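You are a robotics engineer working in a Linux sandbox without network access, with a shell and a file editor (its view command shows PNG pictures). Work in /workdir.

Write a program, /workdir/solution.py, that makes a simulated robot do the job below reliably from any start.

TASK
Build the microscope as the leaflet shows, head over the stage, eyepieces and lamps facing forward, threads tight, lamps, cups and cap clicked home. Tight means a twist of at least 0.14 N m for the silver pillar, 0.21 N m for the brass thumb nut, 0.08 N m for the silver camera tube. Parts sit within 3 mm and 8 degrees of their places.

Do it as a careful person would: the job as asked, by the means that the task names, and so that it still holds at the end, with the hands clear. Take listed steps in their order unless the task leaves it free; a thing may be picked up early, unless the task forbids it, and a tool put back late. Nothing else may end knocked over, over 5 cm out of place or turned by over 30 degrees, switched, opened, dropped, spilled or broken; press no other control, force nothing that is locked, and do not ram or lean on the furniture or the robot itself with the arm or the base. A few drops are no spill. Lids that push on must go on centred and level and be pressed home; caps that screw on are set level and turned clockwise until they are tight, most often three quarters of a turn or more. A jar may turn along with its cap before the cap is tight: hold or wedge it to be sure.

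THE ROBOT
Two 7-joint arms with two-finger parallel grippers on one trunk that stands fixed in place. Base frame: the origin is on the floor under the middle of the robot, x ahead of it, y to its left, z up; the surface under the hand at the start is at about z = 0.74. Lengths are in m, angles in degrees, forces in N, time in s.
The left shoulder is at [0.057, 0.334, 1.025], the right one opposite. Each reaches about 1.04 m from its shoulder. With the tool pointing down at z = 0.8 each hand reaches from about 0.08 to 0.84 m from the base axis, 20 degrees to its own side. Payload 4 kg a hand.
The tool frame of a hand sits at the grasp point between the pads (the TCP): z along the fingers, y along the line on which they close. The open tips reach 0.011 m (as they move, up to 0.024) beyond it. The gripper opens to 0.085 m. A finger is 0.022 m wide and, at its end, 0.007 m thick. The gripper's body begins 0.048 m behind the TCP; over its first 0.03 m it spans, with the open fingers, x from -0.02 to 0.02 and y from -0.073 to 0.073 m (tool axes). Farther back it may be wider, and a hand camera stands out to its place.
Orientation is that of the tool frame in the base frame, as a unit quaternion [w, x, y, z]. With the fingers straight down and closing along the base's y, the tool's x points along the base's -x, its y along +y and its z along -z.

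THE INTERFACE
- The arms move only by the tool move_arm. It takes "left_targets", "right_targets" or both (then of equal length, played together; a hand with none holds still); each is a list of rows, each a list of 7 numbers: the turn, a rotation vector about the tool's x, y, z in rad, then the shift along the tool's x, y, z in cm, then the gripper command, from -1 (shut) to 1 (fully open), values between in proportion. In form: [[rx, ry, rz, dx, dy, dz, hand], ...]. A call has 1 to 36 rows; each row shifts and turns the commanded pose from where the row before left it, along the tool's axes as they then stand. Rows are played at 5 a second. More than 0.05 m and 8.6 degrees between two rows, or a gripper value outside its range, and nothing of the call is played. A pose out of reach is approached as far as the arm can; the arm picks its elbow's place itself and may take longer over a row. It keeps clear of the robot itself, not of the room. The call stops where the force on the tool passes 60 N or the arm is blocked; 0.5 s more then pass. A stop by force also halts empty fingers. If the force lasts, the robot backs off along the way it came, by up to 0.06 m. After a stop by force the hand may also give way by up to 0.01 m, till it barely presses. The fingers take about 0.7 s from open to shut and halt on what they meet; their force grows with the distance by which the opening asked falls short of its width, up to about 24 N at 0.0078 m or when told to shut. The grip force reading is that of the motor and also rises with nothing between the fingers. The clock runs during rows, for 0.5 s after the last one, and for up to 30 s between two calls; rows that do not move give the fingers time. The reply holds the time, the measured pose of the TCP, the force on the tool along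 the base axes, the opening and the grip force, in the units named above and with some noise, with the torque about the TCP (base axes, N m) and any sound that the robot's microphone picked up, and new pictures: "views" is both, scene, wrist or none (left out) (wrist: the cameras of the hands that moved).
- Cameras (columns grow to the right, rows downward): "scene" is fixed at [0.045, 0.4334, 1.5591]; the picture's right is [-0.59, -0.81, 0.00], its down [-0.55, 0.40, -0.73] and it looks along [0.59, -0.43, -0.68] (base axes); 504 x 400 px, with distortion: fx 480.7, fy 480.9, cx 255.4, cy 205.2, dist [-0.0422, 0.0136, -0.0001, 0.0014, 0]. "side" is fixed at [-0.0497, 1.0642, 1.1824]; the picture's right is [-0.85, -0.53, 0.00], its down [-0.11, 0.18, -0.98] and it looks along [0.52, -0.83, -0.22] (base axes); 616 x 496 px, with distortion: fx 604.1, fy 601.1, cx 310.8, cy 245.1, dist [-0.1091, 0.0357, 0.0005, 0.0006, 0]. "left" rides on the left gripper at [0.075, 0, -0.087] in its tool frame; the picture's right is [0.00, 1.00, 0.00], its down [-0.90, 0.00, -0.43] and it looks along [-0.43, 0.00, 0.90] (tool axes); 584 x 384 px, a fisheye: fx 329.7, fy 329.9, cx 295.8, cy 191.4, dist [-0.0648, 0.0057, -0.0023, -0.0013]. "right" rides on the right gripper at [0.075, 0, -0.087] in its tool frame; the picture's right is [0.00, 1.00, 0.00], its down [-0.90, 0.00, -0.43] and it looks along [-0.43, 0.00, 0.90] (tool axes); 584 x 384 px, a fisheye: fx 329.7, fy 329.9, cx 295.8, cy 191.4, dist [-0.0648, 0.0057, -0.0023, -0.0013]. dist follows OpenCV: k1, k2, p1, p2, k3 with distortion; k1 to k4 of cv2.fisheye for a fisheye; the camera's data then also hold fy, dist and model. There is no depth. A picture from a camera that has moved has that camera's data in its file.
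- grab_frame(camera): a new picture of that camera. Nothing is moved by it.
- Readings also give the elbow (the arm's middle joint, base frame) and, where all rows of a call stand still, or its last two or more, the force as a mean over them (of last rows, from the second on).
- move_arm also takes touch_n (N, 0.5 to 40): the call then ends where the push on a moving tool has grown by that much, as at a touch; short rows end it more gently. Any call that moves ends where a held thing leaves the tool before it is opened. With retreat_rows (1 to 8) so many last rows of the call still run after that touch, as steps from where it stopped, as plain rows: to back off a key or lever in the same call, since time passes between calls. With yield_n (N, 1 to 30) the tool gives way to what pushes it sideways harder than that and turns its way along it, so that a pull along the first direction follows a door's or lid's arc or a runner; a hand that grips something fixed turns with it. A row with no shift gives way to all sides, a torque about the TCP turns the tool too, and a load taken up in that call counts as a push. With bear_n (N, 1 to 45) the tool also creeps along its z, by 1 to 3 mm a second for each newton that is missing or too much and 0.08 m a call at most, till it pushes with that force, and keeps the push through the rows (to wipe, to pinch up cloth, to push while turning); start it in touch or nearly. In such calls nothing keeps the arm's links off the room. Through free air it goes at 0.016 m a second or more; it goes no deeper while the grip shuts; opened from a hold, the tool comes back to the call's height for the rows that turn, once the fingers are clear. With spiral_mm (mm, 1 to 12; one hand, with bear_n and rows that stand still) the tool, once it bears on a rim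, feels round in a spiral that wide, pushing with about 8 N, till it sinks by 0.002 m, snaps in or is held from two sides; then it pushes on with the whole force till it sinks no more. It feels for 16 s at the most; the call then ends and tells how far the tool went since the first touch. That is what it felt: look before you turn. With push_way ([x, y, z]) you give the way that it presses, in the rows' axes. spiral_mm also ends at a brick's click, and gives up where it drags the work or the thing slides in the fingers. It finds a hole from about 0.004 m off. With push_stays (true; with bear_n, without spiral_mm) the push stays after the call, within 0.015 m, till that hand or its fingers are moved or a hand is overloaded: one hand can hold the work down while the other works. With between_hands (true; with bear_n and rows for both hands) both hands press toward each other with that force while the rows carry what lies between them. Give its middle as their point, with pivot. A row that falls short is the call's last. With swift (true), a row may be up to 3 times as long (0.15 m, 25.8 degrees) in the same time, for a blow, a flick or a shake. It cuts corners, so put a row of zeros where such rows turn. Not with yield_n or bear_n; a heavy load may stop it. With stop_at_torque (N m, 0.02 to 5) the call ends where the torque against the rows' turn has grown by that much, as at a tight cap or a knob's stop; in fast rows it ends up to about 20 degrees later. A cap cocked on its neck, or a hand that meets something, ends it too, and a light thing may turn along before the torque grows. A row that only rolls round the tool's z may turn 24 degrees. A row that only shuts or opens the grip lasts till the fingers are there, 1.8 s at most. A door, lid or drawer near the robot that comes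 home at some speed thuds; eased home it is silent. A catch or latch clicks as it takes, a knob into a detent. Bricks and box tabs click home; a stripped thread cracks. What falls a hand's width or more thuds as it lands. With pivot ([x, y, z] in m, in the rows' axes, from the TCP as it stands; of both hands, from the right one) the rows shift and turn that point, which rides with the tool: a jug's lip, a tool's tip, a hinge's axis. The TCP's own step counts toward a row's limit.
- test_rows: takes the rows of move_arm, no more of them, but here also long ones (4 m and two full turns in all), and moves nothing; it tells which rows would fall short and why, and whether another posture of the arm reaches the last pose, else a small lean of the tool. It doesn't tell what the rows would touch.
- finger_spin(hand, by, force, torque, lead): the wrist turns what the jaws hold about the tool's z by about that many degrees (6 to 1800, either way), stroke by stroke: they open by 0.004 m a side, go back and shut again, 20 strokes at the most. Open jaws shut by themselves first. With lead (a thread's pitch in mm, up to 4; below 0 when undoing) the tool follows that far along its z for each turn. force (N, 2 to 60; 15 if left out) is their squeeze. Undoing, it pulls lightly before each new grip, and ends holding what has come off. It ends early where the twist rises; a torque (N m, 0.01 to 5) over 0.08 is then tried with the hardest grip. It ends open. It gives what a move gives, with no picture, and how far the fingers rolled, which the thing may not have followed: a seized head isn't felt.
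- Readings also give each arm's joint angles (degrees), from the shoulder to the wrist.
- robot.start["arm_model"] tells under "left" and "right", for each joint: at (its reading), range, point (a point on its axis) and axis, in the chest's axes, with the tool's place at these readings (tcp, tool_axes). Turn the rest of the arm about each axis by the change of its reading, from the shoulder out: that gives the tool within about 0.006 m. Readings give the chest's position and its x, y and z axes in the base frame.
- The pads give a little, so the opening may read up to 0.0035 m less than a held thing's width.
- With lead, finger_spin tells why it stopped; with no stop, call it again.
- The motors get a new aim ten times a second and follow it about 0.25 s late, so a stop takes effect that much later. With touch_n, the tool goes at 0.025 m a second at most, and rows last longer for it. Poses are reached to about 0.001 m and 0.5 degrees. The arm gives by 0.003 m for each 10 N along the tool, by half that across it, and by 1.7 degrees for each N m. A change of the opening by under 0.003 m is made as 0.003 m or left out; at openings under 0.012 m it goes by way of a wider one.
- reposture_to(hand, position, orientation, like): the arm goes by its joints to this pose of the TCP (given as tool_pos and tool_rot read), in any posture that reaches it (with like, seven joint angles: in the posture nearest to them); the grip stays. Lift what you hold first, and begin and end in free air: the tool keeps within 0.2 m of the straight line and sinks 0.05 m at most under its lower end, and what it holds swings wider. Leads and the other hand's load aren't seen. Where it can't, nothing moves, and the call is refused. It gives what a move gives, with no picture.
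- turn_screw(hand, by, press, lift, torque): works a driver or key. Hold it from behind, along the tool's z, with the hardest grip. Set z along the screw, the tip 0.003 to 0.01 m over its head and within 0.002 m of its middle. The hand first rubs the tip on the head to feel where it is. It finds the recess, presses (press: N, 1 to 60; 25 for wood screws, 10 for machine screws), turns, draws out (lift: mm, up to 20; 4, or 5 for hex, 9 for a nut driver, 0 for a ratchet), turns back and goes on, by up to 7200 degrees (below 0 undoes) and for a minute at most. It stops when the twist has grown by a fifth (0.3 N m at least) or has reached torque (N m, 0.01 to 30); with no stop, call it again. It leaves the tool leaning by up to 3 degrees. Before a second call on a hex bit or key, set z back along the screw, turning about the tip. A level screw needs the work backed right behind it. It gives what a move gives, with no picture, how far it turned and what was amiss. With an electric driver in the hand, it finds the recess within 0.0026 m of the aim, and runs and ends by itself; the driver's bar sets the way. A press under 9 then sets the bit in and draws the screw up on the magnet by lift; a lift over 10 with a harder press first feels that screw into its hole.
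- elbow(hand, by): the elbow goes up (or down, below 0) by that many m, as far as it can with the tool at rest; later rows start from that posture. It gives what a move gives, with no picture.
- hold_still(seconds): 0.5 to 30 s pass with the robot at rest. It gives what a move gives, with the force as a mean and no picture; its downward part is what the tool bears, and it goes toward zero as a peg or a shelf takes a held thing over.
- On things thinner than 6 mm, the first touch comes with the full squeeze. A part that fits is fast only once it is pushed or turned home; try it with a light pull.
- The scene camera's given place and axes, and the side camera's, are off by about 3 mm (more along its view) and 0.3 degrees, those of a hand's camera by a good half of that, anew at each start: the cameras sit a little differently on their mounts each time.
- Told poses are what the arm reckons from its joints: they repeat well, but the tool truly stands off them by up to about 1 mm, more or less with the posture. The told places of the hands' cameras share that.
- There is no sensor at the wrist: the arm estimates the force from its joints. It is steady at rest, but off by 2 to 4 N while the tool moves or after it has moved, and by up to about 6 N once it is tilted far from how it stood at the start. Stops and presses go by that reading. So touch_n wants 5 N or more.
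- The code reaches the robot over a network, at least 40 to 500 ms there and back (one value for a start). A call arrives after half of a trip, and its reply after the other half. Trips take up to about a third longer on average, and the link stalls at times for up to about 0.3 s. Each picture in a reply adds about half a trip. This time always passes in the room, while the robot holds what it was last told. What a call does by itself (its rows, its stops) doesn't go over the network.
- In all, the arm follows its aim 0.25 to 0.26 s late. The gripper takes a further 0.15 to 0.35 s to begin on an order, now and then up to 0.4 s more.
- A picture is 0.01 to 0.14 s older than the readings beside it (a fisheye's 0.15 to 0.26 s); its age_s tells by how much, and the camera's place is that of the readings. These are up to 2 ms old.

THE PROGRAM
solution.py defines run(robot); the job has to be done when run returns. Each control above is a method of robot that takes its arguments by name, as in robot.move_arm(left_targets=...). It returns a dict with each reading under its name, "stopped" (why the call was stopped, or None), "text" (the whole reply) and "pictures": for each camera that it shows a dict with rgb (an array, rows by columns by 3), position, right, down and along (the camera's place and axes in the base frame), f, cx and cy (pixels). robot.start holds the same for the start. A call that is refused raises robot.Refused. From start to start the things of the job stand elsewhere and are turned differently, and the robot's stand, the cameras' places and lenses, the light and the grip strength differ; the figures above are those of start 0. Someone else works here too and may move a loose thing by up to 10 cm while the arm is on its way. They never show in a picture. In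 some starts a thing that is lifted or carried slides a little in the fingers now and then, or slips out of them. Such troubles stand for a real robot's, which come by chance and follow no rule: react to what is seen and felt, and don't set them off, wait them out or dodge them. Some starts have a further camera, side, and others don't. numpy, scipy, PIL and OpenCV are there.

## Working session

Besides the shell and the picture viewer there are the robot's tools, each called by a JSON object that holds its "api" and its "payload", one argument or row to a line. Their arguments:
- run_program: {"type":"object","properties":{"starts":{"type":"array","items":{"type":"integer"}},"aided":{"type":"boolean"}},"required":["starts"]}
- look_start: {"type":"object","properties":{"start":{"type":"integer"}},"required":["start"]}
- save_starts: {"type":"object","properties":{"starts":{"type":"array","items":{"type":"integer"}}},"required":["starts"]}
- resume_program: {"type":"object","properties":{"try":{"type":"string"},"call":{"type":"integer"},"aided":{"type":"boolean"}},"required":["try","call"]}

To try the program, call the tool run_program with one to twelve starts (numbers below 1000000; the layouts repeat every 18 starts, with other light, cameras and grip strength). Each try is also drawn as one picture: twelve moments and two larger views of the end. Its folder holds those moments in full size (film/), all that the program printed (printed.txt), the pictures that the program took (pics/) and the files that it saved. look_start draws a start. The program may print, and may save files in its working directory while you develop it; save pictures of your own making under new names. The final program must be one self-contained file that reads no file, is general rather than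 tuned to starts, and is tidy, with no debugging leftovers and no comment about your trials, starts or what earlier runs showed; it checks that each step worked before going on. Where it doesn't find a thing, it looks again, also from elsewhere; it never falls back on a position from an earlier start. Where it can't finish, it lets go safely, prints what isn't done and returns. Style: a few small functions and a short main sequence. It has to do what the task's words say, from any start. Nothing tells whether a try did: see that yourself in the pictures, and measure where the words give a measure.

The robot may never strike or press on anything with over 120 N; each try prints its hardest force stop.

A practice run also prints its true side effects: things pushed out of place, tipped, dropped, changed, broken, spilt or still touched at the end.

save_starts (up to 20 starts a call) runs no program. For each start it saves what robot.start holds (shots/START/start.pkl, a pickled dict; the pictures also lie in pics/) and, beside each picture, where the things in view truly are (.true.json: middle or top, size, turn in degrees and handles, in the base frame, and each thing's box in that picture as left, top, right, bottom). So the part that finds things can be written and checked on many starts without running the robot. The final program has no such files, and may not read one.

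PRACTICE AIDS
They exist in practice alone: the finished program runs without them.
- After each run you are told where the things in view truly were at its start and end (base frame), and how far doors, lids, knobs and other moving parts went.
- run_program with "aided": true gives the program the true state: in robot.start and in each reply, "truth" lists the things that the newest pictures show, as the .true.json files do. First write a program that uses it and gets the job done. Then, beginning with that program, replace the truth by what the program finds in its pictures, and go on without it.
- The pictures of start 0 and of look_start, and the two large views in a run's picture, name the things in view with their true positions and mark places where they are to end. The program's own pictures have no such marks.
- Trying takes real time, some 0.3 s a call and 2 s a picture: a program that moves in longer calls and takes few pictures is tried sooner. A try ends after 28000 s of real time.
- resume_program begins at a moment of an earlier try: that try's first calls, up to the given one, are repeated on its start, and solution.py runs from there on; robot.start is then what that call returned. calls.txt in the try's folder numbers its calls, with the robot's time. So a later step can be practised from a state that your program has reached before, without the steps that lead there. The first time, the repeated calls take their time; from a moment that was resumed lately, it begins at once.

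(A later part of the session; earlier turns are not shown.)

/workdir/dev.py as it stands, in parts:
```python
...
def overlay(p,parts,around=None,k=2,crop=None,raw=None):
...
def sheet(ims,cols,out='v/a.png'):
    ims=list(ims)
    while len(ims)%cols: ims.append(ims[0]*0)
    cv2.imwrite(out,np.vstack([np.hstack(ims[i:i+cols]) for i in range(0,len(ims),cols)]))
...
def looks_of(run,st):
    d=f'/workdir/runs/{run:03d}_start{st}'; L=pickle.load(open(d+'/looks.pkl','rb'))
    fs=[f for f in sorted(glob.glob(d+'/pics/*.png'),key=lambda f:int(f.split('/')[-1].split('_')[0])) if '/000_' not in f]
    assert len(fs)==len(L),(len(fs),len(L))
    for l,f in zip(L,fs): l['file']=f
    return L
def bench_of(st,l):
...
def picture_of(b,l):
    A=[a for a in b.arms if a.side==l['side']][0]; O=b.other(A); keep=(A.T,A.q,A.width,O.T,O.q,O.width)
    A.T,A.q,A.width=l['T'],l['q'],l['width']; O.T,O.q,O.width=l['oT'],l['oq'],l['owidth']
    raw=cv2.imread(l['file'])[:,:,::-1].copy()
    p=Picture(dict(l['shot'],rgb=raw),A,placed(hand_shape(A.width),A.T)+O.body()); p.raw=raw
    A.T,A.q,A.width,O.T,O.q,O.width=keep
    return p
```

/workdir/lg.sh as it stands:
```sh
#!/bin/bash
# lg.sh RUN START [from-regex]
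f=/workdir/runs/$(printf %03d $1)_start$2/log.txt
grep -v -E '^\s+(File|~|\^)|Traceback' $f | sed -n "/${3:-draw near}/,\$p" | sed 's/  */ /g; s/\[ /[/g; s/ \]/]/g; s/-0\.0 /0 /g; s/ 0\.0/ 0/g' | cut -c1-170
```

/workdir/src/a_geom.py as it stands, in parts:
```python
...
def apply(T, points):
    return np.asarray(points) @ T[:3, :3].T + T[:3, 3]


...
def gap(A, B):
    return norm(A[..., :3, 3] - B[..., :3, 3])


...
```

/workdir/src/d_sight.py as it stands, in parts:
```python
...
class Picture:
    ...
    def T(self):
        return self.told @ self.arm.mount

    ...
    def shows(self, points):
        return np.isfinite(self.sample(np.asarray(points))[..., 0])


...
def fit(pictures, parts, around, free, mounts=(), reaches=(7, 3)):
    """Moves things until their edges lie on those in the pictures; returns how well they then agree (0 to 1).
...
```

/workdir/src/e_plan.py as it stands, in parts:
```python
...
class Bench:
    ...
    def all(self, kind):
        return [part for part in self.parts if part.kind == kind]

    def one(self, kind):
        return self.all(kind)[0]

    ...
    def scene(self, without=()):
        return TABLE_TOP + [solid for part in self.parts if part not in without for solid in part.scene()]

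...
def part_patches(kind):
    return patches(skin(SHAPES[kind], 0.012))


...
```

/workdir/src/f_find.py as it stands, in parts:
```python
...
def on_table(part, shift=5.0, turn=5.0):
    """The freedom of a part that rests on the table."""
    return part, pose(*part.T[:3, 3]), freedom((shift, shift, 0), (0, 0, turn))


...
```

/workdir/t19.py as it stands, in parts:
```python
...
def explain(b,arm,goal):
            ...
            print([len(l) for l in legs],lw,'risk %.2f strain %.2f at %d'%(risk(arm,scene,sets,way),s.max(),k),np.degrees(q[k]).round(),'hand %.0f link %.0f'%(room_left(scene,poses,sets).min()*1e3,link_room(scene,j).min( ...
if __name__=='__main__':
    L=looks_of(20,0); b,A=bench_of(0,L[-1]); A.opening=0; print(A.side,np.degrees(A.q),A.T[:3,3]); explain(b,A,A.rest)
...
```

```bash
cd /workdir && ./lg.sh 22 0 "STEP pillar" | grep -v 'out of reach'| cut -c1-125 | sed 's/| 0 0 /|/g'
```

```text
253 STEP pillar
253 plan pillar left cost 0.4 tilt 15 z [0.22 -0.13 -0.97] x [0.84 -0.48 0.26]
267 sight[28] pillar 0.44 0.33 : 0 -0.8 0 |0 : 0.6 0.1 0 |-0.0
270 sight[29] pillar 0.47 0.29 : -0.2 0 0 |0 : -0.4 -0.1 0 |0
278 grasp w 24.8 of 25.0 F [-0.5 -0.2 -0.5]
288 in hand[30] 0.35 -0.1 0.4 1.1 | 0.4 -0.4 0.2 w 24.8
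288 sight[30] base 0.56 0.73 : 0.4 1.4 0 |-0.1 : 0 0 0 |0
291 short 7.0 F [0.5 -1.4 -1.8] 1.8 0.3 -6.7 | 0.1 -0.1 -0.2
302 ! l the left tool went since the first touch: [-0.003, 0003, -0.0081] stopped in row 5 (left hand): it sank and bears aga
302 short -1.3 F [-0.6 -1.2 1.9] 1.1 2.0 1.7 | 0.2 0.5 -0.2
306 sight[31] pillar 0.52 0.33 : -0.8 2.4 0 |-0.8 : 0.1 -0.1 -1.6 |0
306 seated 0.1 0 4.4 |45.0
306 plan pillar left cost 0.2 tilt 0 z [-0. 0. -1.] x [0.53 -0.85 -0.]
314 sight[32] pillar 0.56 0.42 : -0.3 0.2 0 |-0.1 : 0 0 -0.2 |-0.0
316 sight[33] pillar 0.53 0.39 : 0.1 0.1 0 |0 : 0.1 0 0 |-0.0
375 spin {'stopped': None, 'clock': 374.6, 'fingers rolled': 720.0, 'strokes': 5} z 909.6
435 spin {'stopped': None, 'clock': 434.7, 'fingers rolled': 720.0, 'strokes': 5} z 907.5
456 ! l stopped: the twist at the wrist rose to the torque asked for
456 spin {'stopped': 'the twist at the wrist rose to the torque asked for', 'clock': 456.4, 'fingers rolled': 2.0, 'strokes':
459 sight[34] pillar 0.51 0.38 : -0.1 0 0 |0 : 0 0.1 -0.9 |-0.0
459 tight 0 0.1 -0.9 |-0.0
459 STEP lamp
459 plan lamp right cost 1.7 tilt 45 z [0.39 -0.59 -0.71] x [0.39 -0.59 0.71]
472 sight[35] lamp 0.66 0.60 : 0.1 0.5 0 |-0.1 : 0 0 0 |-0.0
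475 sight[36] lamp 0.63 0.57 : 0 -0.2 0 |-0.3 : 0 0 0 |0.1
484 grasp w 21.6 of 22.0 F [-0.3 -0.4 -1.6]
501 in hand[37] 0.28 0.6 0.1 1.0 | -0.1 -2.1 -0.1 w 21.6
501 sight[37] base 0.45 0.65 : -0.6 -0.3 0 |0.2 : 0 0.1 0 |-0.1
507 short 3.0 F [1.6 0.1 1.7] 1.5 0.4 -2.8 | 0.4 0.3 -0.0
509 press 10 F [1.2 0.6 2.2] 1.2 0.4 -2.8 | 0.3 0.6 -0.2
512 ! r heard: snap
512 press 15 F [0.7 -0.1 1.4] 0.4 0.3 -1.8 | 0.2 0.5 -0.3
515 sight[38] lamp 0.50 0.57 : 0.3 -0.1 0 |2.0 : 0 0 -0.7 |0.9
515 seated 0 0 -0.7 |2.7
515 STEP lamp
515 plan lamp right cost 2.2 tilt 45 z [0.63 -0.31 -0.71] x [0.63 -0.31 0.71]
529 sight[39] lamp 0.59 0.56 : 0.2 -0.5 0 |-0.8 : 0.2 -0.2 0 |0.2
531 sight[40] lamp 0.55 0.51 : 0.1 0.1 0 |-0.1 : 0 0 0 |0.1
540 grasp w 22.0 of 22.0 F [-1. -0.2 0.1]
557 in hand[41] 0.43 1.5 0 1.1 | 0.3 1.6 0 w 22.0
557 sight[41] base 0.44 0.62 : 0.5 -1.1 0 |0 : -0.1 0.2 0 |0
559 short 11.9 F [1.6 1.1 -0.5] 7.8 0.2 -8.9 |0.1
565 ! r the right tool went since the first touch: [-0.0019, 0012, -0.0079] stopped in row 5 (right hand): it sank and bears 
567 short 4.2 F [2.7 0.2 -0.1] 4.1 0.1 -1.9 | -0.3 0.4 -0.2
584 ! r the right tool went since the first touch: [0.0005, -0.0016, -0.0006]
585 ! r heard: snap
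585 short 2.2 F [1.9 6.5 -0.9] 2.0 -0.2 -1.1 | -0.6 2.1 -1.6
588 sight[42] lamp 0.53 0.56 : 0.5 -0.2 0 |3.4 : 0.1 0.1 0.1 |-0.4
588 seated 0.1 0.1 0.1 |3.2
588 STEP sleeve
588 plan sleeve left cost 2.0 tilt 45 z [0.35 -0.61 -0.71] x [-0.35 0.61 -0.71]
588 way r risk 1.90 legs [5, 21]
607 sight[43] sleeve 0.65 0.65 : 0.8 -0.2 0 |0 : 0 0 0 |-0.0
610 sight[44] sleeve 0.61 0.62 : -0.4 0.2 0 |0 : 0 0 0 |0
618 grasp w 33.6 of 34.0 F [-0.9 -1.4 -0.1]
630 in hand[45] 0.57 -0.6 0 0.6 | 0.1 0.8 -0.1 w 33.6
630 sight[45] base 0.34 00 : 0.8 0.6 0 |-0.7 : 0 0 0 |0
654 short 0.2 F [0.2 -2.6 1.2] -0.5 -0.9 0.3 | -0.1 0.2 -0.1
657 sight[46] sleeve 0.48 0.56 : 0.4 -0.5 0 |0.4 : 0.3 -0.2 -0.1 |0
657 seated -0.3 -0.1 -0.1 |-120.0
657 STEP ring
657 plan ring right cost 0.8 tilt 0 z [-0. 0. -1.] x [0.07 -1. -0.]
670 sight[47] ring 0.63 0.59 : -0.5 0.1 0 |0.1 : 0 -0.1 0 |-0.0
672 sight[48] ring 0.63 0.60 : 0.3 -0.1 0 |0 : 0 0 0 |0
680 grasp w 38.8 of 40.0 F [0.2 -0.3 0.]
697 in hand[49] 0.50 -0.3 0 0.4 | 0 -0.4 0 w 38.8
697 sight[49] base 0.55 0.72 : -0.4 -1.0 0 |-0.1 : -0.6 -0.2 0 |0.3
709 short -1.4 F [0.6 -0.8 -0.3] 0.4 0.6 1.4 | 0 0.3 -0.3
712 sight[50] ring 0.51 0.60 : 0.1 0.6 0 |-0.1 : 0.2 0.1 -0.3 |-0.0
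712 seated 0.2 -0.1 -0.3 |-45.0
712 STEP focus arm
712 plan focus arm left cost 0.3 tilt 0 z [-0. 0. -1.] x [0.97 -0.25 -0.]
726 sight[51] focus arm 0.46 0.46 : 0.1 0.5 0 |0.1 : 0 0 0 |0
728 sight[52] focus arm 0.44 0.44 : -0.2 -0.1 0 |0 : 0 0 0 |0
738 grasp w 70.0 of 70.0 F [1.6 -1.1 0.3]
747 in hand[53] 0.34 0.6 0.1 -0.2 | 0.1 0.4 0.2 w 70.0
747 sight[53] base 0.56 0.66 : 0.3 1.2 0 |0.1 : 0 -0.1 0 |-0.0
760 short 0 F [-0.9 -1.1 -1.9] -0.3 -0.2 0 | 0 0.1 0
763 sight[54] focus arm 0.51 0.41 : 0 0 0 |-0.5 : -0.1 0.1 -0.3 |-0.1
763 seated -0.1 0.1 -0.3 |9.5
763 STEP washer
763 plan washer right cost 0.7 tilt 0 z [0. 0. -1.] x [-0.19 -0.98 -0.]
774 sight[55] washer 0.60 0.57 : -0.5 -0.2 0 |0 : 0.4 -0.1 0 |0
777 sight[56] washer 0.58 0.59 : 0.1 0 0 |0 : 0 0 0 |-0.0
786 grasp w 34.0 of 34.0 F [1.1 -0.7 0.]
798 in hand[57] 0.45 -0.6 0.1 0.2 | 0 -0.2 0 w 34.0
798 sight[57] base 0.62 0.72 : -0.2 -0.6 0 |0.2 : 0.3 0.1 0 |-0.0
805 short -1.1 F [0.2 -0.3 0.] 0.1 0.1 1.1 | -0.3 0.3 0.3
808 sight[58] washer 0.60 0.59 : 0.3 0.3 0 |0.1 : -0.1 0.1 -0.2 |-0.0
808 seated 0.1 0 -0.2 |-165.0
808 STEP nut
808 plan nut right cost 0.7 tilt 0 z [0. -0. -1.] x [-0.26 0.97 -0.]
816 sight[59] nut 0.62 0.61 : -0.4 -0.6 0 |0 : 0 0 0 |-0.0
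818 sight[60] nut 0.57 0.57 : 0.1 0.1 0 |0 : 0 0 0 |-0.0
827 grasp w 31.2 of 31.4 F [0.2 -0.5 -1.7]
838 in hand[61] 0.29 -0.2 0.1 -0.3 | 0 -2.3 0 w 31.2
838 sight[61] base 0.59 0.71 : 0 0 0 |0 : 0.3 0 0 |-0.1
845 short 2.5 F [1.7 -0.2 -0.9] -0.3 0 -2.5 | 0.2 0 -0.1
862 ! r the right tool went since the first touch: [-0.0007, -0.0004, -0.0018]
864 short 0.8 F [2. 1.1 0.] -0.6 0.2 -0.8 | 0.8 1.6 0.4
867 sight[62] nut 0.60 0.52 : 0.3 0.1 0 |0.1 : 0.2 0 -0.2 |-0.0
867 seated -0.2 0 7.3 |180.0
867 plan nut left cost 0.1 tilt 0 z [-0. -0. -1.] x [1. 03 -0.]
878 sight[63] nut 0.55 0.49 : -0.9 -1.0 0 |0 : 0.2 0 -0.6 |-0.0
880 sight[64] nut 0.54 0.49 : 0.3 0 0 |0 : 0.2 0 -0.5 |0
940 spin {'stopped': None, 'clock': 940.0, 'fingers rolled': 720.0, 'strokes': 5} z 953.3
1002 spin {'stopped': None, 'clock': 1002.4, 'fingers rolled': 720.0, 'strokes': 5} z 950.6
1065 spin {'stopped': None, 'clock': 1064.7, 'fingers rolled': 720.0, 'strokes': 5} z 949.0
1094 ! l stopped: the twist at the wrist rose to the torque asked for
1094 spin {'stopped': 'the twist at the wrist rose to the torque asked for', 'clock': 1093.6, 'fingers rolled': 132.0, 'strok
1106 ! l stopped: the twist at the wrist rose to the torque asked for
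1106 spin {'stopped': 'the twist at the wrist rose to the torque asked for', 'clock': 1106.4, 'fingers rolled': 1.0, 'strokes
1109 sight[65] nut 0.45 0.22 : -0.2 0.4 0 |0 : -0.1 0 0.1 |0
1109 tight -0.1 0 0.1 |0
1109 STEP cap
1109 plan cap right cost 1.5 tilt 0 z [0. -0. -1.] x [-0.97 0.26 -0.]
1124 sight[66] cap 0.77 0.77 : -0.2 -0.9 0 |0 : 0 0 0 |0
1126 sight[67] cap 0.66 0.67 : 0.2 0.4 0 |0 : 0 0 0 |-0.0
1135 grasp w 16.0 of 15.8 F [1. 0.2 -0.9]
1149 in hand[68] 0.50 -1.0 0.1 -0.5 | -0.1 1.3 0 w 16.0
1149 sight[68] base 0.55 0.71 : -0.4 -1.2 0 |0.1 : 0.5 -0.1 0 |-0.2
1156 short 0.9 F [1.2 0.3 -0.3] -0.2 -0.1 -0.9 |-0.3
1158 ! r heard: snap
1158 press 10 F [1.3 0.1 -1.2] -0.1 0.2 0 | -0.1 -0.1 -0.3
1161 sight[69] cap 0.56 0.62 : 0.5 0 0 |0.1 : 0 0.1 0.5 |0
1161 seated 0 -0.1 0.5 |-180.0
1161 STEP head
1161 plan head left cost 1.3 tilt 0 z [0. 0. -1.] x [-0.67 -0.75 -0.]
1174 sight[70] head 0.43 0.43 : -0.8 1.0 0 |-0.2 : 0 0 0 |0
1176 sight[71] head 0.40 0.41 : 0 -0.2 0 |0.1 : 0 0 0 |-0.0
1186 grasp w 56.0 of 56.0 F [0.4 -1.4 -1.]
1197 in hand[72] 0.28 0.2 0 -0.5 | 0 -1.1 0 w 56.0
1197 sight[72] focus arm 0.49 0.40 : 0.2 1.3 0 |0 : -0.1 0 -0.2 |0
1202 short 47.2 F [0.4 -0.4 -2.4] 0.1 -0.6 -47.2 | -0.2 -0.1 -0.2
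1207 ! l the left tool went since the first touch: [0.0005, -0.0007, -0.0467] stopped in row 5 (left hand): it sank and bears
1208 short -0.1 F [-0.7 -1.3 3.] 0.3 -0.7 0.2 | 0 -0.8 -0.2
1212 sight[73] head 0.44 0.37 : -0.1 -0.6 0 |-0.4 : 0 -0.1 0.6 |-0.2
1212 seated 0 -0.1 0.6 |-0.1
1212 STEP tube
1212 plan tube left cost 0.3 tilt 15 z [0.25 -0.07 -0.97] x [0.93 -0.25 0.26]
1222 sight[74] tube 0.43 0.44 : -0.8 0.7 0 |0 : 0 0 0 |0
1224 sight[75] tube 0.34 0.37 : -0.7 -0.7 0 |0 : 0 0.3 0 |-0.0
1233 grasp w 29.6 of 29.0 F [0.1 -0.8 -0.7]
1244 in hand[76] 0.14 0.6 0 -1.0 | -0.1 1.0 0 w 29.6
1244 sight[76] head 0.51 0.51 : 0 -0.7 0 |0.5 : 0.1 0 -0.6 |0.1
1249 short 6.5 F [0.4 -0.7 0.8] 1.4 -0.3 -6.3 | 0.1 0.3 -0.4
1266 ! l the left tool went since the first touch: [-0.0015, 0008, -0.0043]
1268 short 1.9 F [1.8 -1.2 0.5] -1.0 -1.9 -2.2 | -0.8 0.5 -0.3
1271 sight[77] tube 0.48 0.27 : 0.3 -1.8 0 |6.9 : -0.2 -0.1 -0.9 |-0.0
1271 seated 0.2 0.1 2.9 |165.0
1271 plan head left cost 2.9 tilt 75 z [0.24 -0.93 -0.26] x [-0.07 0.25 -0.97]
1280 sight[78] head 0.51 0.44 : -0.2 -0.7 0 |1.7 : 0 -0.1 0.4 |-0.0
1283 sight[79] head 0.48 0.46 : 0.1 0.1 0 |-0.2 : 0 -0.2 -0.1 |0.2
1293 grasp w 56.0 of 56.0 F [0.7 -1.3 -0.5]
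1293 steady -2.6 -13.7 0.3 |-14.6
1296 plan tube right cost 0.2 tilt 0 z [-0. -0. -1.] x [1. 03 -0.]
1300 sight[80] tube 0.51 0.23 : 0 -0.1 0 |-1.3 : 0 0 0.4 |0
1303 sight[81] tube 0.46 0.25 : 0.2 0.8 0 |0.9 : 0 0.4 -1.0 |0
1372 spin {'stopped': None, 'clock': 1372.2, 'fingers rolled': 720.0, 'strokes': 6} z 1007.6
1414 ! r stopped: the twist at the wrist rose to the torque asked for
1414 spin {'stopped': 'the twist at the wrist rose to the torque asked for', 'clock': 1413.5, 'fingers rolled': 333.0, 'strok
1426 ! r stopped: the twist at the wrist rose to the torque asked for
1426 spin {'stopped': 'the twist at the wrist rose to the torque asked for', 'clock': 1425.5, 'fingers rolled': 0, 'strokes':
1428 sight[82] tube 0.44 0.29 : -0.3 -0.4 0 |0.8 : 0.1 -0.1 -1.9 |0
1428 tight 0.1 -0.1 -1.9 |0
1428 STEP camera
1428 plan camera right cost 0.5 tilt 15 z [-0.07 0.25 -0.97] x [-0.25 0.93 0.26]
1437 sight[83] camera 0.81 0.81 : -0.1 -0.6 0 |0 : 0 0 0 |-0.0
1440 sight[84] camera 0.71 0.71 : 0.2 0 0 |0 : 0 0 0 |-0.0
1449 grasp w 43.6 of 43.6 F [1.3 0.5 -0.5]
1459 in hand[85] 0.60 0.1 0.2 0.6 | 0.1 0.5 0 w 43.6
1459 sight[85] head 0.50 0.54 : -0.7 0.4 0 |-0.2 : 0 -0.2 0 |0.3
1464 short -0.6 F [1.4 -0.7 3.1] -0.1 0.2 0.6 | 0 -0.2 0
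1467 sight[86] camera 0.54 0.67 : -0.3 0.1 0 |-0.2 : 0.3 0.1 -1.7 |-0.0
1467 seated 0 -0.3 -1.7 |-105.0
1467 STEP eyepiece
1467 plan eyepiece right cost 0.9 tilt 30 z [0.25 0.43 -0.87] x [0.43 0.75 0.5]
1474 sight[87] eyepiece 0.53 0.53 : 0.6 -0.4 0 |0 : 0 0 0 |0
1477 sight[88] eyepiece 0.60 0.60 : 0.1 0.1 0 |0 : 0 0 0 |-0.0
1486 grasp w 28.8 of 28.8 F [0.7 1. -0.2]
1493 in hand[89] 0.64 0.3 0.2 -0.3 | -0.2 1.0 -0.1 w 28.8
1493 sight[89] head 0.43 0.25 : -0.1 -0.3 0 |-0.7 : 0 0 -0.9 |0.1
1500 short 0.6 F [2.3 0.9 0.] -0.1 0.2 -0.7 | -0.1 -0.1 -0.0
1503 sight[90] eyepiece 0.51 0.70 : -0.2 0.3 0.2 | 0.2 -0.1 0.4 : 0.1 0.1 1.1 |-0.0
1503 seated 0 -0.1 1.1 |-150.0
1503 STEP eyepiece
1503 plan eyepiece right cost 1.4 tilt 45 z [-0.18 0.68 -0.71] x [-0.18 0.68 0.71]
1514 sight[91] eyepiece 0.56 0.56 : -0.3 -0.5 0 |0 : 0 0 0 |0
1516 sight[92] eyepiece 0.56 0.56 : 0.1 0.1 0 |0 : 0 0 0 |0
1523 grasp w 28.8 of 28.8 F [1.4 2.2 0.6]
1536 in hand[93] 0.31 -0.5 0.3 0.7 | -0.2 -1.6 0 w 28.8
1536 sight[93] head 0.52 0.44 : -0.2 0.4 0 |0.3 : 0 -0.1 0.1 |0
1542 short 9.2 F [0.4 -0.4 0.3] 7.1 -0.2 -5.8 | 0.1 0.4 -0.3
1560 ! r the right tool went since the first touch: [-0.0018, 0037, -0.0009]
1561 short 7.6 F [0.6 -0.3 -0.3] 5.7 -3.4 -5.1 | 0.5 0.8 -0.4
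1578 ! r the right tool went since the first touch: [-0.0015, -0.0018, 0001]
1580 short 6.4 F [2.9 0.5 -1.3] 3.6 -2.2 -5.5 | 0.1 1.2 -0.1
 build_in(bench, seat)
 put_on(bench, seat, part)
 lower(arm, tool, seat)
 raise Trouble(f"the {seat.kind} does not go on")
<run_path>.Trouble: the eyepiece does not go on
```

```bash
cd /workdir && ./lg.sh 22 3 | head -9; tail -12 runs/022_start3/calls.txt | paste -sd' '; ./lg.sh 22 8 "STEP pillar" | grep -v 'out of reach'| cut -c1-125 | sed 's/| 0 0 /|/g' | grep -v -E 'sight.*base|STEP'
```

```text
116 draw near 060 from [0.609 005] 175.5
116 plan base right cost 1.3 tilt 0 z [-0. 0. -1.] x [0.18 -0.98 -0.]
128 sight[16] base 0.70 0.71 : 0.3 0 0 | 0 0 0.2 : 0 0 0 | 0 0 0
130 sight[17] base 0.37 0.37 : 0 0 0 | 0 0 0 : 0 0 0 | 0 0 0
140 grasp w 0 of 42.0 F [0.4 0.2 0.5]
 draw_near(bench)
 grasp(plan, base)
 raise Trouble(f"the fingers did not close on the {part.kind} as they should")
<run_path>.Trouble: the fingers did not close on the base as they should
69 126.6 s move_arm 70 127.6 s move_arm 71 127.8 s grab_frame 72 129.2 s move_arm 73 130.2 s move_arm 74 130.2 s grab_frame 75 131.5 s move_arm 76 134.7 s move_arm 77 135.7 s move_arm 78 136.7 s move_arm 79 137.7 s move_arm 80 139.5 s move_arm
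263 plan pillar left cost 0.6 tilt 30 z [0.48 -0.13 -0.87] x [0.84 -0.22 0.5]
275 sight[28] pillar 0.44 0.28 : 0.4 0.4 0 |0 : -0.1 0 0 |-0.0
278 sight[29] pillar 0.46 0.31 : 0 0 0 |0 : 0 0 0 |-0.0
288 grasp w 24.8 of 25.0 F [0.7 0.5 -0.1]
297 in hand[30] 0.30 -1.4 -0.1 1.1 | 0.1 0 0 w 24.8
303 short 6.2 F [0.6 1.1 -0.2] 3.2 0.5 -5.3 | 0 -0.1 -0.3
310 ! l the left tool went since the first touch: [0.0006, 0005, -0.0073] stopped in row 5 (left hand): it sank and bears aga
311 short -1.2 F [-0.2 0.3 0.4] -0.7 -0.1 1.0 | -0.4 -0.1 0.2
315 sight[31] pillar 0.56 0.54 : 0.4 0.2 0 |0.1 : 0 0.2 -1.3 |0
315 seated 0.2 0 4.7 |-75.0
315 plan pillar right cost 0.2 tilt 0 z [-0. 0. -1.] x [0.15 -0.99 -0.]
328 sight[32] pillar 0.59 0.42 : -0.4 -0.6 0 |0.1 : 0.1 0.1 0.1 |-0.0
331 sight[33] pillar 0.57 0.45 : 0.2 0 0 |0 : 0.1 0 -0.6 |-0.0
401 spin {'stopped': None, 'clock': 400.8, 'fingers rolled': 720.0, 'strokes': 5} z 910.9
470 ! r stopped: the twist at the wrist rose to the torque asked for
470 spin {'stopped': 'the twist at the wrist rose to the torque asked for', 'clock': 469.9, 'fingers rolled': 685.0, 'strokes
483 ! r stopped: the twist at the wrist rose to the torque asked for
483 spin {'stopped': 'the twist at the wrist rose to the torque asked for', 'clock': 483.0, 'fingers rolled': 2.0, 'strokes':
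486 sight[34] pillar 0.51 0.42 : 0.1 0.4 0 |-0.3 : 0.2 0 -1.0 |-0.0
486 tight 0.2 0 -1.0 |-0.0
486 plan lamp right cost 1.6 tilt 45 z [0.35 -0.61 -0.71] x [0.35 -0.61 0.71]
496 sight[35] lamp 0.63 0.58 : 0 -0.3 0 |1.1 : 0 0.1 0 |-0.1
499 sight[36] lamp 0.60 0.56 : 0.1 0.1 0 |-0.3 : 0.1 0 0 |-0.1
509 grasp w 21.8 of 22.0 F [-0.4 -0.3 1.]
522 in hand[37] 0.42 -0.4 0.1 0 | 0.1 0 0.2 w 21.8
529 short 1.2 F [0.4 0.3 1.2] 0.7 -0.1 -1.1 | 0.5 0.3 -0.1
531 press 10 F [0.6 0. 1.5] 0.4 0 -1.1 | 0.4 0.6 0
534 press 15 F [0.6 0. 1.8] 0.6 0 -1.1 | 0.1 0.2 -0.2
537 ! r heard: snap
537 press 20 F [1.5 -0.3 1.] -0.1 0.2 -0.1 | 0.1 0.6 0
540 sight[38] lamp 0.57 0.57 : 0.1 -0.1 0 |-0.2 : 0 0.1 -0.3 |0.1
540 seated 0 0.1 -0.3 |-0.2
540 plan lamp right cost 3.0 tilt 45 z [0.51 -0.49 -0.71] x [0.51 -0.49 0.71]
554 sight[39] lamp 0.55 0.57 : 0.4 0.1 0 |-0.7 : -0.1 0.1 0 |-0.2
557 sight[40] lamp 0.56 0.58 : 0.1 0.1 0 |-0.3 : 0 0 0 |0
567 grasp w 22.1 of 22.0 F [1.6 0. -0.2]
579 in hand[41] 0.47 1.6 0.2 -0.1 | 0.3 1.5 0.4 w 22.1
584 short 10.8 F [0.2 -0.6 -0.2] 7.5 0.3 -7.9 | 0.1 0 0.5
590 ! r the right tool went since the first touch: [0.0009, -0.0016, -0.0081] stopped in row 5 (right hand): it sank and bear
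592 short 2.4 F [1.1 0.3 0.3] 2.8 1.0 -0.7 | 1.0 1.0 0.6
594 press 10 F [1.2 0.9 1.] 2.7 0.9 -0.7 | 1.0 1.3 0.8
596 ! r heard: snap
596 press 15 F [-1.7 1.5 0.] 1.9 0.7 0 | 0.7 1.1 0.6
600 sight[42] lamp 0.56 0.58 : 0.2 0.1 0 |0.8 : 0 0.3 -0.2 |-0.6
600 seated 0 0.3 -0.2 |0.2
600 plan sleeve left cost 1.7 tilt 45 z [0.35 -0.61 -0.71] x [0.35 -0.61 0.71]
600 way r risk 2.40 legs [9, 9, 3]
618 sight[43] sleeve 0.57 0.57 : 0.1 0.1 0 |0 : 0 0 0 |0
621 sight[44] sleeve 0.60 0.60 : 0.1 0.2 0 |0 : 0 0 0 |0
631 grasp w 32.6 of 34.0 F [-1.2 1.3 -0.7]
643 in hand[45] 0.56 0 0.1 0.2 | -0.1 0.3 0 w 32.6
668 short -0.1 F [0.9 0.4 3.2] 0.5 -0.8 0.7 | 0.2 -0.1 0.1
671 sight[46] sleeve 0.48 0.56 : -1.0 -0.8 0 |0.3 : -0.2 -0.1 -0.7 |-0.0
671 seated -0.2 0.1 -0.7 |-45.0
671 plan ring right cost 0.9 tilt 0 z [0. 0. -1.] x [-0. -1. -0.]
686 sight[47] ring 0.61 0.57 : 0 -0.3 0 |0 : 0 0 0 |0
688 sight[48] ring 0.62 0.61 : -0.1 -0.1 0 |0 : 0 0 0 |-0.0
697 grasp w 40.1 of 40.0 F [1.8 1. 1.9]
708 in hand[49] 0.58 -0.3 0.2 0.5 | -0.2 -0.3 0 w 40.1
720 short -0.4 F [1.8 1.5 -0.5] -0.1 0.3 0.4 | 0.1 -0.1 -0.0
723 sight[50] ring 0.52 0.56 : 0 0.4 0 |0.1 : 0.1 -0.1 -1.0 |0
723 seated 0.1 -0.2 -1.0 |-30.0
723 plan focus arm right cost 1.0 tilt 0 z [0. -0. -1.] x [-1. 02 -0.]
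740 sight[51] focus arm 0.54 0.54 : 0.1 0 0 |0 : 0 0 0 |0
744 sight[52] focus arm 0.53 0.53 : 0 0 0 |0 : 0 0 0 |-0.0
754 grasp w 70.0 of 70.0 F [0.4 0.3 1.1]
769 in hand[53] 0.48 0.3 0.2 -0.1 | 0 -0.2 0.5 w 70.0
784 short 0.1 F [1.2 0.1 -1.2] -0.4 -0.4 -0.1 | 0.3 0.3 0.4
787 sight[54] focus arm 0.53 0.37 : 0.4 0.1 0 |-0.1 : 0.1 0.2 -1.8 |-0.4
787 seated 0 0.2 -1.8 |9.7
787 plan washer right cost 0.7 tilt 0 z [0. 0. -1.] x [-0.26 -0.97 -0.]
801 sight[55] washer 0.57 0.58 : -0.2 -0.2 0 |-0.1 : 0.2 0 0 |0
804 sight[56] washer 0.55 0.56 : 0.1 0.2 0 |0 : -0.2 0 0 |-0.0
814 grasp w 32.6 of 34.0 F [0.4 -0.2 0.7]
826 in hand[57] 0.59 -0.3 0.1 0.2 | -0.1 -0.4 0 w 32.6
833 short -1.2 F [1. 0.2 -0.1] -0.1 0.6 1.2 | 0.1 0.1 -0.0
837 sight[58] washer 0.56 0.48 : 0.2 0.6 0 |0.3 : -0.1 0 0.9 |-0.0
837 seated 0 0.1 0.9 |-105.0
837 plan nut right cost 1.5 tilt 15 z [0.25 07 -0.97] x [0.93 0.25 0.26]
847 sight[59] nut 0.19 0.20 : -1.2 1.7 0 |0 : 0.1 0.1 0 |0
850 sight[60] nut 0.26 0.26 : 1.1 -1.7 0 |0 : 0 0 0 |0
860 grasp w 32.0 of 31.4 F [1.4 0.8 -0.4]
869 in hand[61] 0.29 -1.0 0 1.3 | -0.1 1.4 0 w 32.0
877 short -0.5 F [1.4 -1. 0.4] -0.6 0.2 0.4 | 0.4 0 -0.0
880 sight[62] nut 0.50 0.53 : 0.5 0.1 0 |-0.3 : 0.2 0.2 -0.9 |-0.0
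880 seated 0.1 0.3 6.6 |30.0
880 plan nut right cost 0.3 tilt 0 z [0. 0. -1.] x [-0.11 -0.99 -0.]
889 sight[63] nut 0.47 0.11 : 0.8 -0.1 0 |0.5 : 0 -0.1 0.4 |0
889 find_again nut
899 nut [0.675 -0.106] -0 [0.04 04 04]
947 nut [0.569 0.181] -0 [0.16 0.12 0.11]
 build_in(bench, seat)
 tighten(bench, seat)
 plan = reach_for(bench, part, lambda: plan_grip(bench, part, upright))
 find_again(bench, part)
 raise Trouble(f"the {part.kind} is nowhere to be seen")
<run_path>.Trouble: the nut is nowhere to be seen
```

```bash
cd /workdir && cat > vw.py <<'E'
from dev import *
# vw.py run:start:look:kind[:n] ... ; crops round a part with model edges
def crop(spec,r=100,k=2,only=False):
    run,st,i,kind,*n=spec.split(':'); L=looks_of(int(run),int(st)); l=L[int(i)]; b,A=bench_of(int(st),l); p=picture_of(b,l)
    cands=b.all(kind.replace('_',' ')); part=min(cands,key=lambda q:gap(q.T,A.T))
    c=apply(part.T,part_patches(part.kind).reshape(-1,3).mean(0))
    im=overlay(p,[part],around=b.scene([part]),k=k,crop=(c,r),raw=p.raw); cv2.putText(im,spec,(4,14),0,0.5,(0,255,255),1); return im
if __name__=='__main__':
    a=[x for x in sys.argv[1:] if ':' in x]; o=[int(x) for x in sys.argv[1:] if ':' not in x]; r,k,c=o+[70,3,4][len(o):]
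    sheet([crop(s,r,k) for s in a],min(c,len(a)))
E
python3 vw.py 22:0:89:eyepiece 22:0:93:eyepiece 22:0:41:lamp 22:0:76:tube 22:8:59:nut 22:8:63:nut 22:0:65:nut 22:0:75:tube
```

```text
(no output)
```

View /workdir/v/a.png

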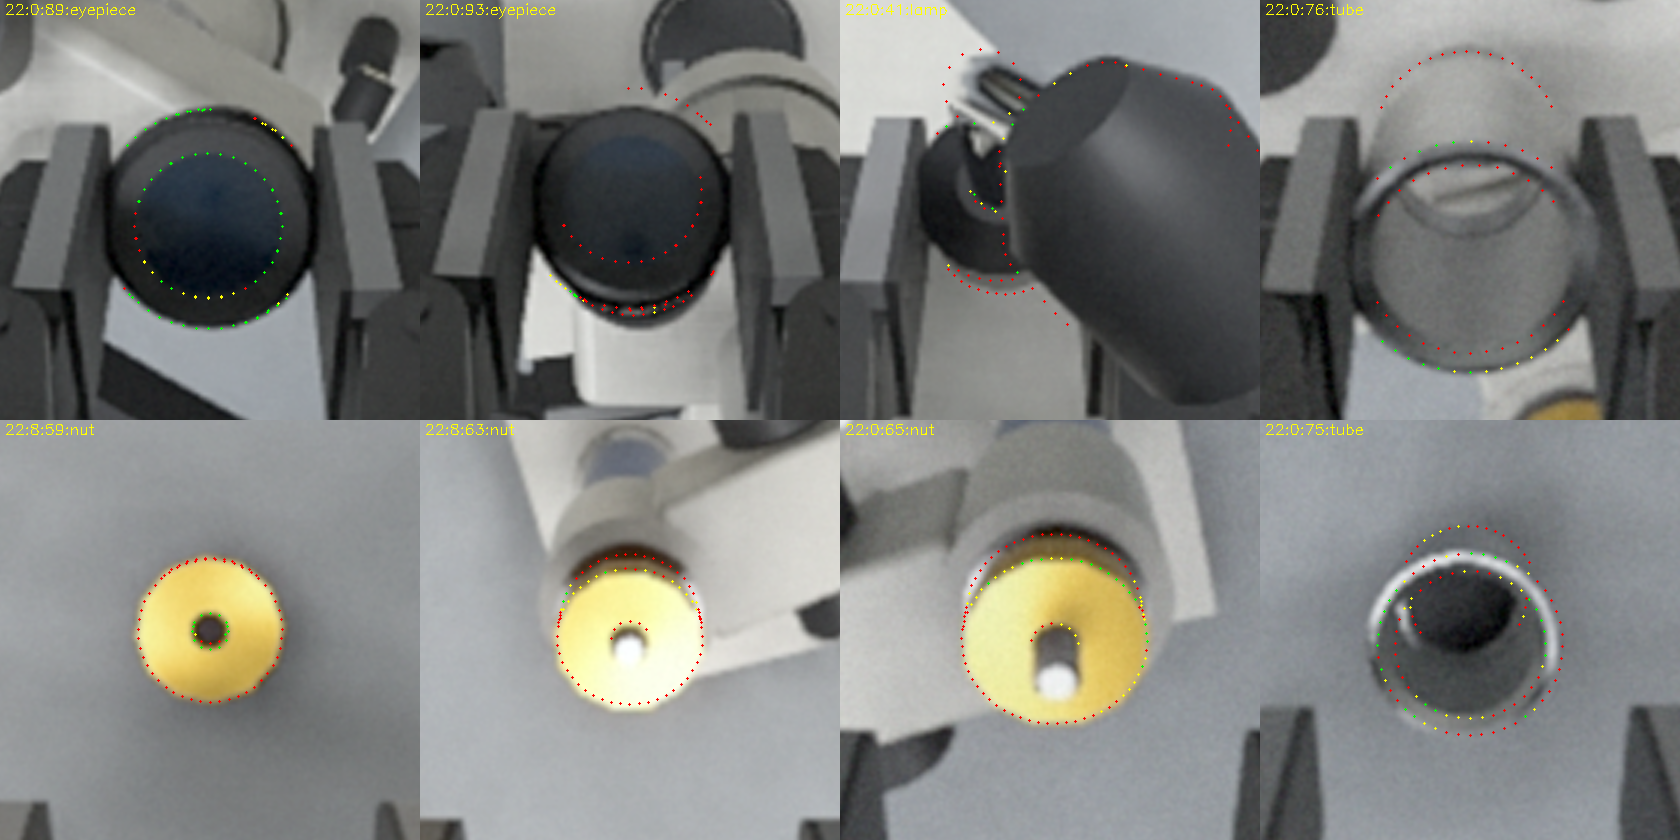

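```bash
cd /workdir && cat > t22.py <<'E'
from dev import *
from t19 import explain
L=looks_of(22,8)
for i in range(16,len(L)):
    b,A=bench_of(8,L[i]); p=picture_of(b,L[i]); h=b.one('head'); vis=p.shows(apply(h.T,part_patches('head').reshape(-1,3))).mean()
    if vis>0.2: print(i,round(L[i]['clock']),L[i]['side'][0],'%.2f'%fit([p],[h],b.scene([h]),[on_table(h,2,1)]),end='; ')
b,A=bench_of(8,L[42]); A.opening=A.width; print(A.T[:3,3],np.degrees(A.q)); explain(b,A,A.rest)
E
python3 t22.py | awk 'NR==1|| /False/' | cut -c1-400; ls runs/022_start8/film
```

```text
32 328 r 0.07; 43 618 l 0.02; 44 621 l 0.04; 51 740 r 0.04; 53 769 r 0.02; 54 787 r 0.02; 61 869 r 0.02; 62 880 r 0.02; 64 896 r 0.02; 65 899 r 0.02; 67 908 r 0.07; 68 912 r 0.03; 70 920 r 0.03; 71 923 r 0.04; 72 929 l 0.02; 73 932 l 0.01; 76 944 l 0.07; 77 947 l 0.07; [ 0.53 -0.15  0.83] [  61.4   44.6   22.5  112.6   60.8   32.7 -137. ]
[9] False risk 3.15 strain 0.27 at 2 [  43.   30.    8.  115.   54.   37. -110.] hand 4 link 25
[3, 9] False risk 2.73 strain 0.24 at 0 [  60.   44.   20.  112.   62.   34. -138.] hand 0 link 17
[4, 9] False risk 2.50 strain 0.24 at 0 [  60.   44.   20.  112.   62.   34. -138.] hand 7 link 15
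[6, 9] False risk 2.58 strain 0.24 at 0 [  60.   44.   20.  112.   62.   34. -138.] hand 6 link 15
[8, 9, 1] False risk 2.61 strain 0.24 at 0 [  60.   44.   20.  112.   62.   34. -138.] hand 5 link 15
[9, 9, 3] False risk 2.41 strain 0.24 at 0 [  60.   44.   20.  112.   62.   34. -138.] hand 7 link 15
[5, 9] False risk 2.41 strain 0.24 at 0 [  60.   44.   20.  112.   62.   34. -138.] hand 7 link 15
[2, 9, 2, 2] False risk 2.67 strain 0.26 at 4 [  45.   26.    5.  115.   50.   43. -109.] hand 15 link 8
[5, 9, 6] False risk 2.41 strain 0.24 at 0 [  60.   44.   20.  112.   62.   34. -138.] hand 7 link 15
[2, 9, 6, 2] False risk 2.67 strain 0.24 at 0 [  60.   44.   20.  112.   62.   34. -138.] hand 15 link 8
[9, 9, 2, 2] False risk 2.56 strain 0.24 at 0 [  60.   44.   20.  112.   62.   34. -138.] hand 6 link 15
[2, 9, 2, 2] False risk 2.67 strain 0.26 at 4 [  45.   26.    5.  115.   50.   43. -109.] hand 15 link 8
[9, 9, 6, 2] False risk 2.56 strain 0.24 at 0 [  60.   44.   20.  112.   62.   34. -138.] hand 6 link 15
[2, 9, 6, 2] False risk 2.67 strain 0.24 at 0 [  60.   44.   20.  112.   62.   34. -138.] hand 15 link 8
00_0s.png
01_23s.png
02_59s.png
03_114s.png
04_146s.png
05_185s.png
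06_256s.png
07_320s.png
08_496s.png
09_612s.png
10_844s.png
11_947s.png
```

```bash
cd /workdir && python3 - <<'E'
import cv2,numpy as np,glob
fs=sorted(glob.glob('runs/022_start8/film/*.png'))[2:8]
ims=[cv2.resize(cv2.imread(f),(560,440)) for f in fs]
for im,f in zip(ims,fs): cv2.putText(im,f[-11:],(4,430),0,0.6,(0,255,255),1)
cv2.imwrite('v/a.png',np.vstack([np.hstack(ims[:3]),np.hstack(ims[3:])]))
E
./lg.sh 22 8 "base" | grep -E 'way|!|STEP' | head -12
```

```text
126 ! r right hand out of reach, approached as far as the arm can: row 1
130 ! r right hand out of reach, approached as far as the arm can: row 1
132 STEP plate
181 STEP clip
224 STEP clip
263 STEP pillar
310 ! l the left tool went since the first touch: [0.0006, 0005, -0.0073] stopped in row 5 (left hand): it sank and bears again, or is held from two sides; the commanded 
327 ! r right hand out of reach, approached as far as the arm can: row 1
470 ! r stopped: the twist at the wrist rose to the torque asked for
483 ! r stopped: the twist at the wrist rose to the torque asked for
486 STEP lamp
494 ! r right hand out of reach, approached as far as the arm can: row 1
```

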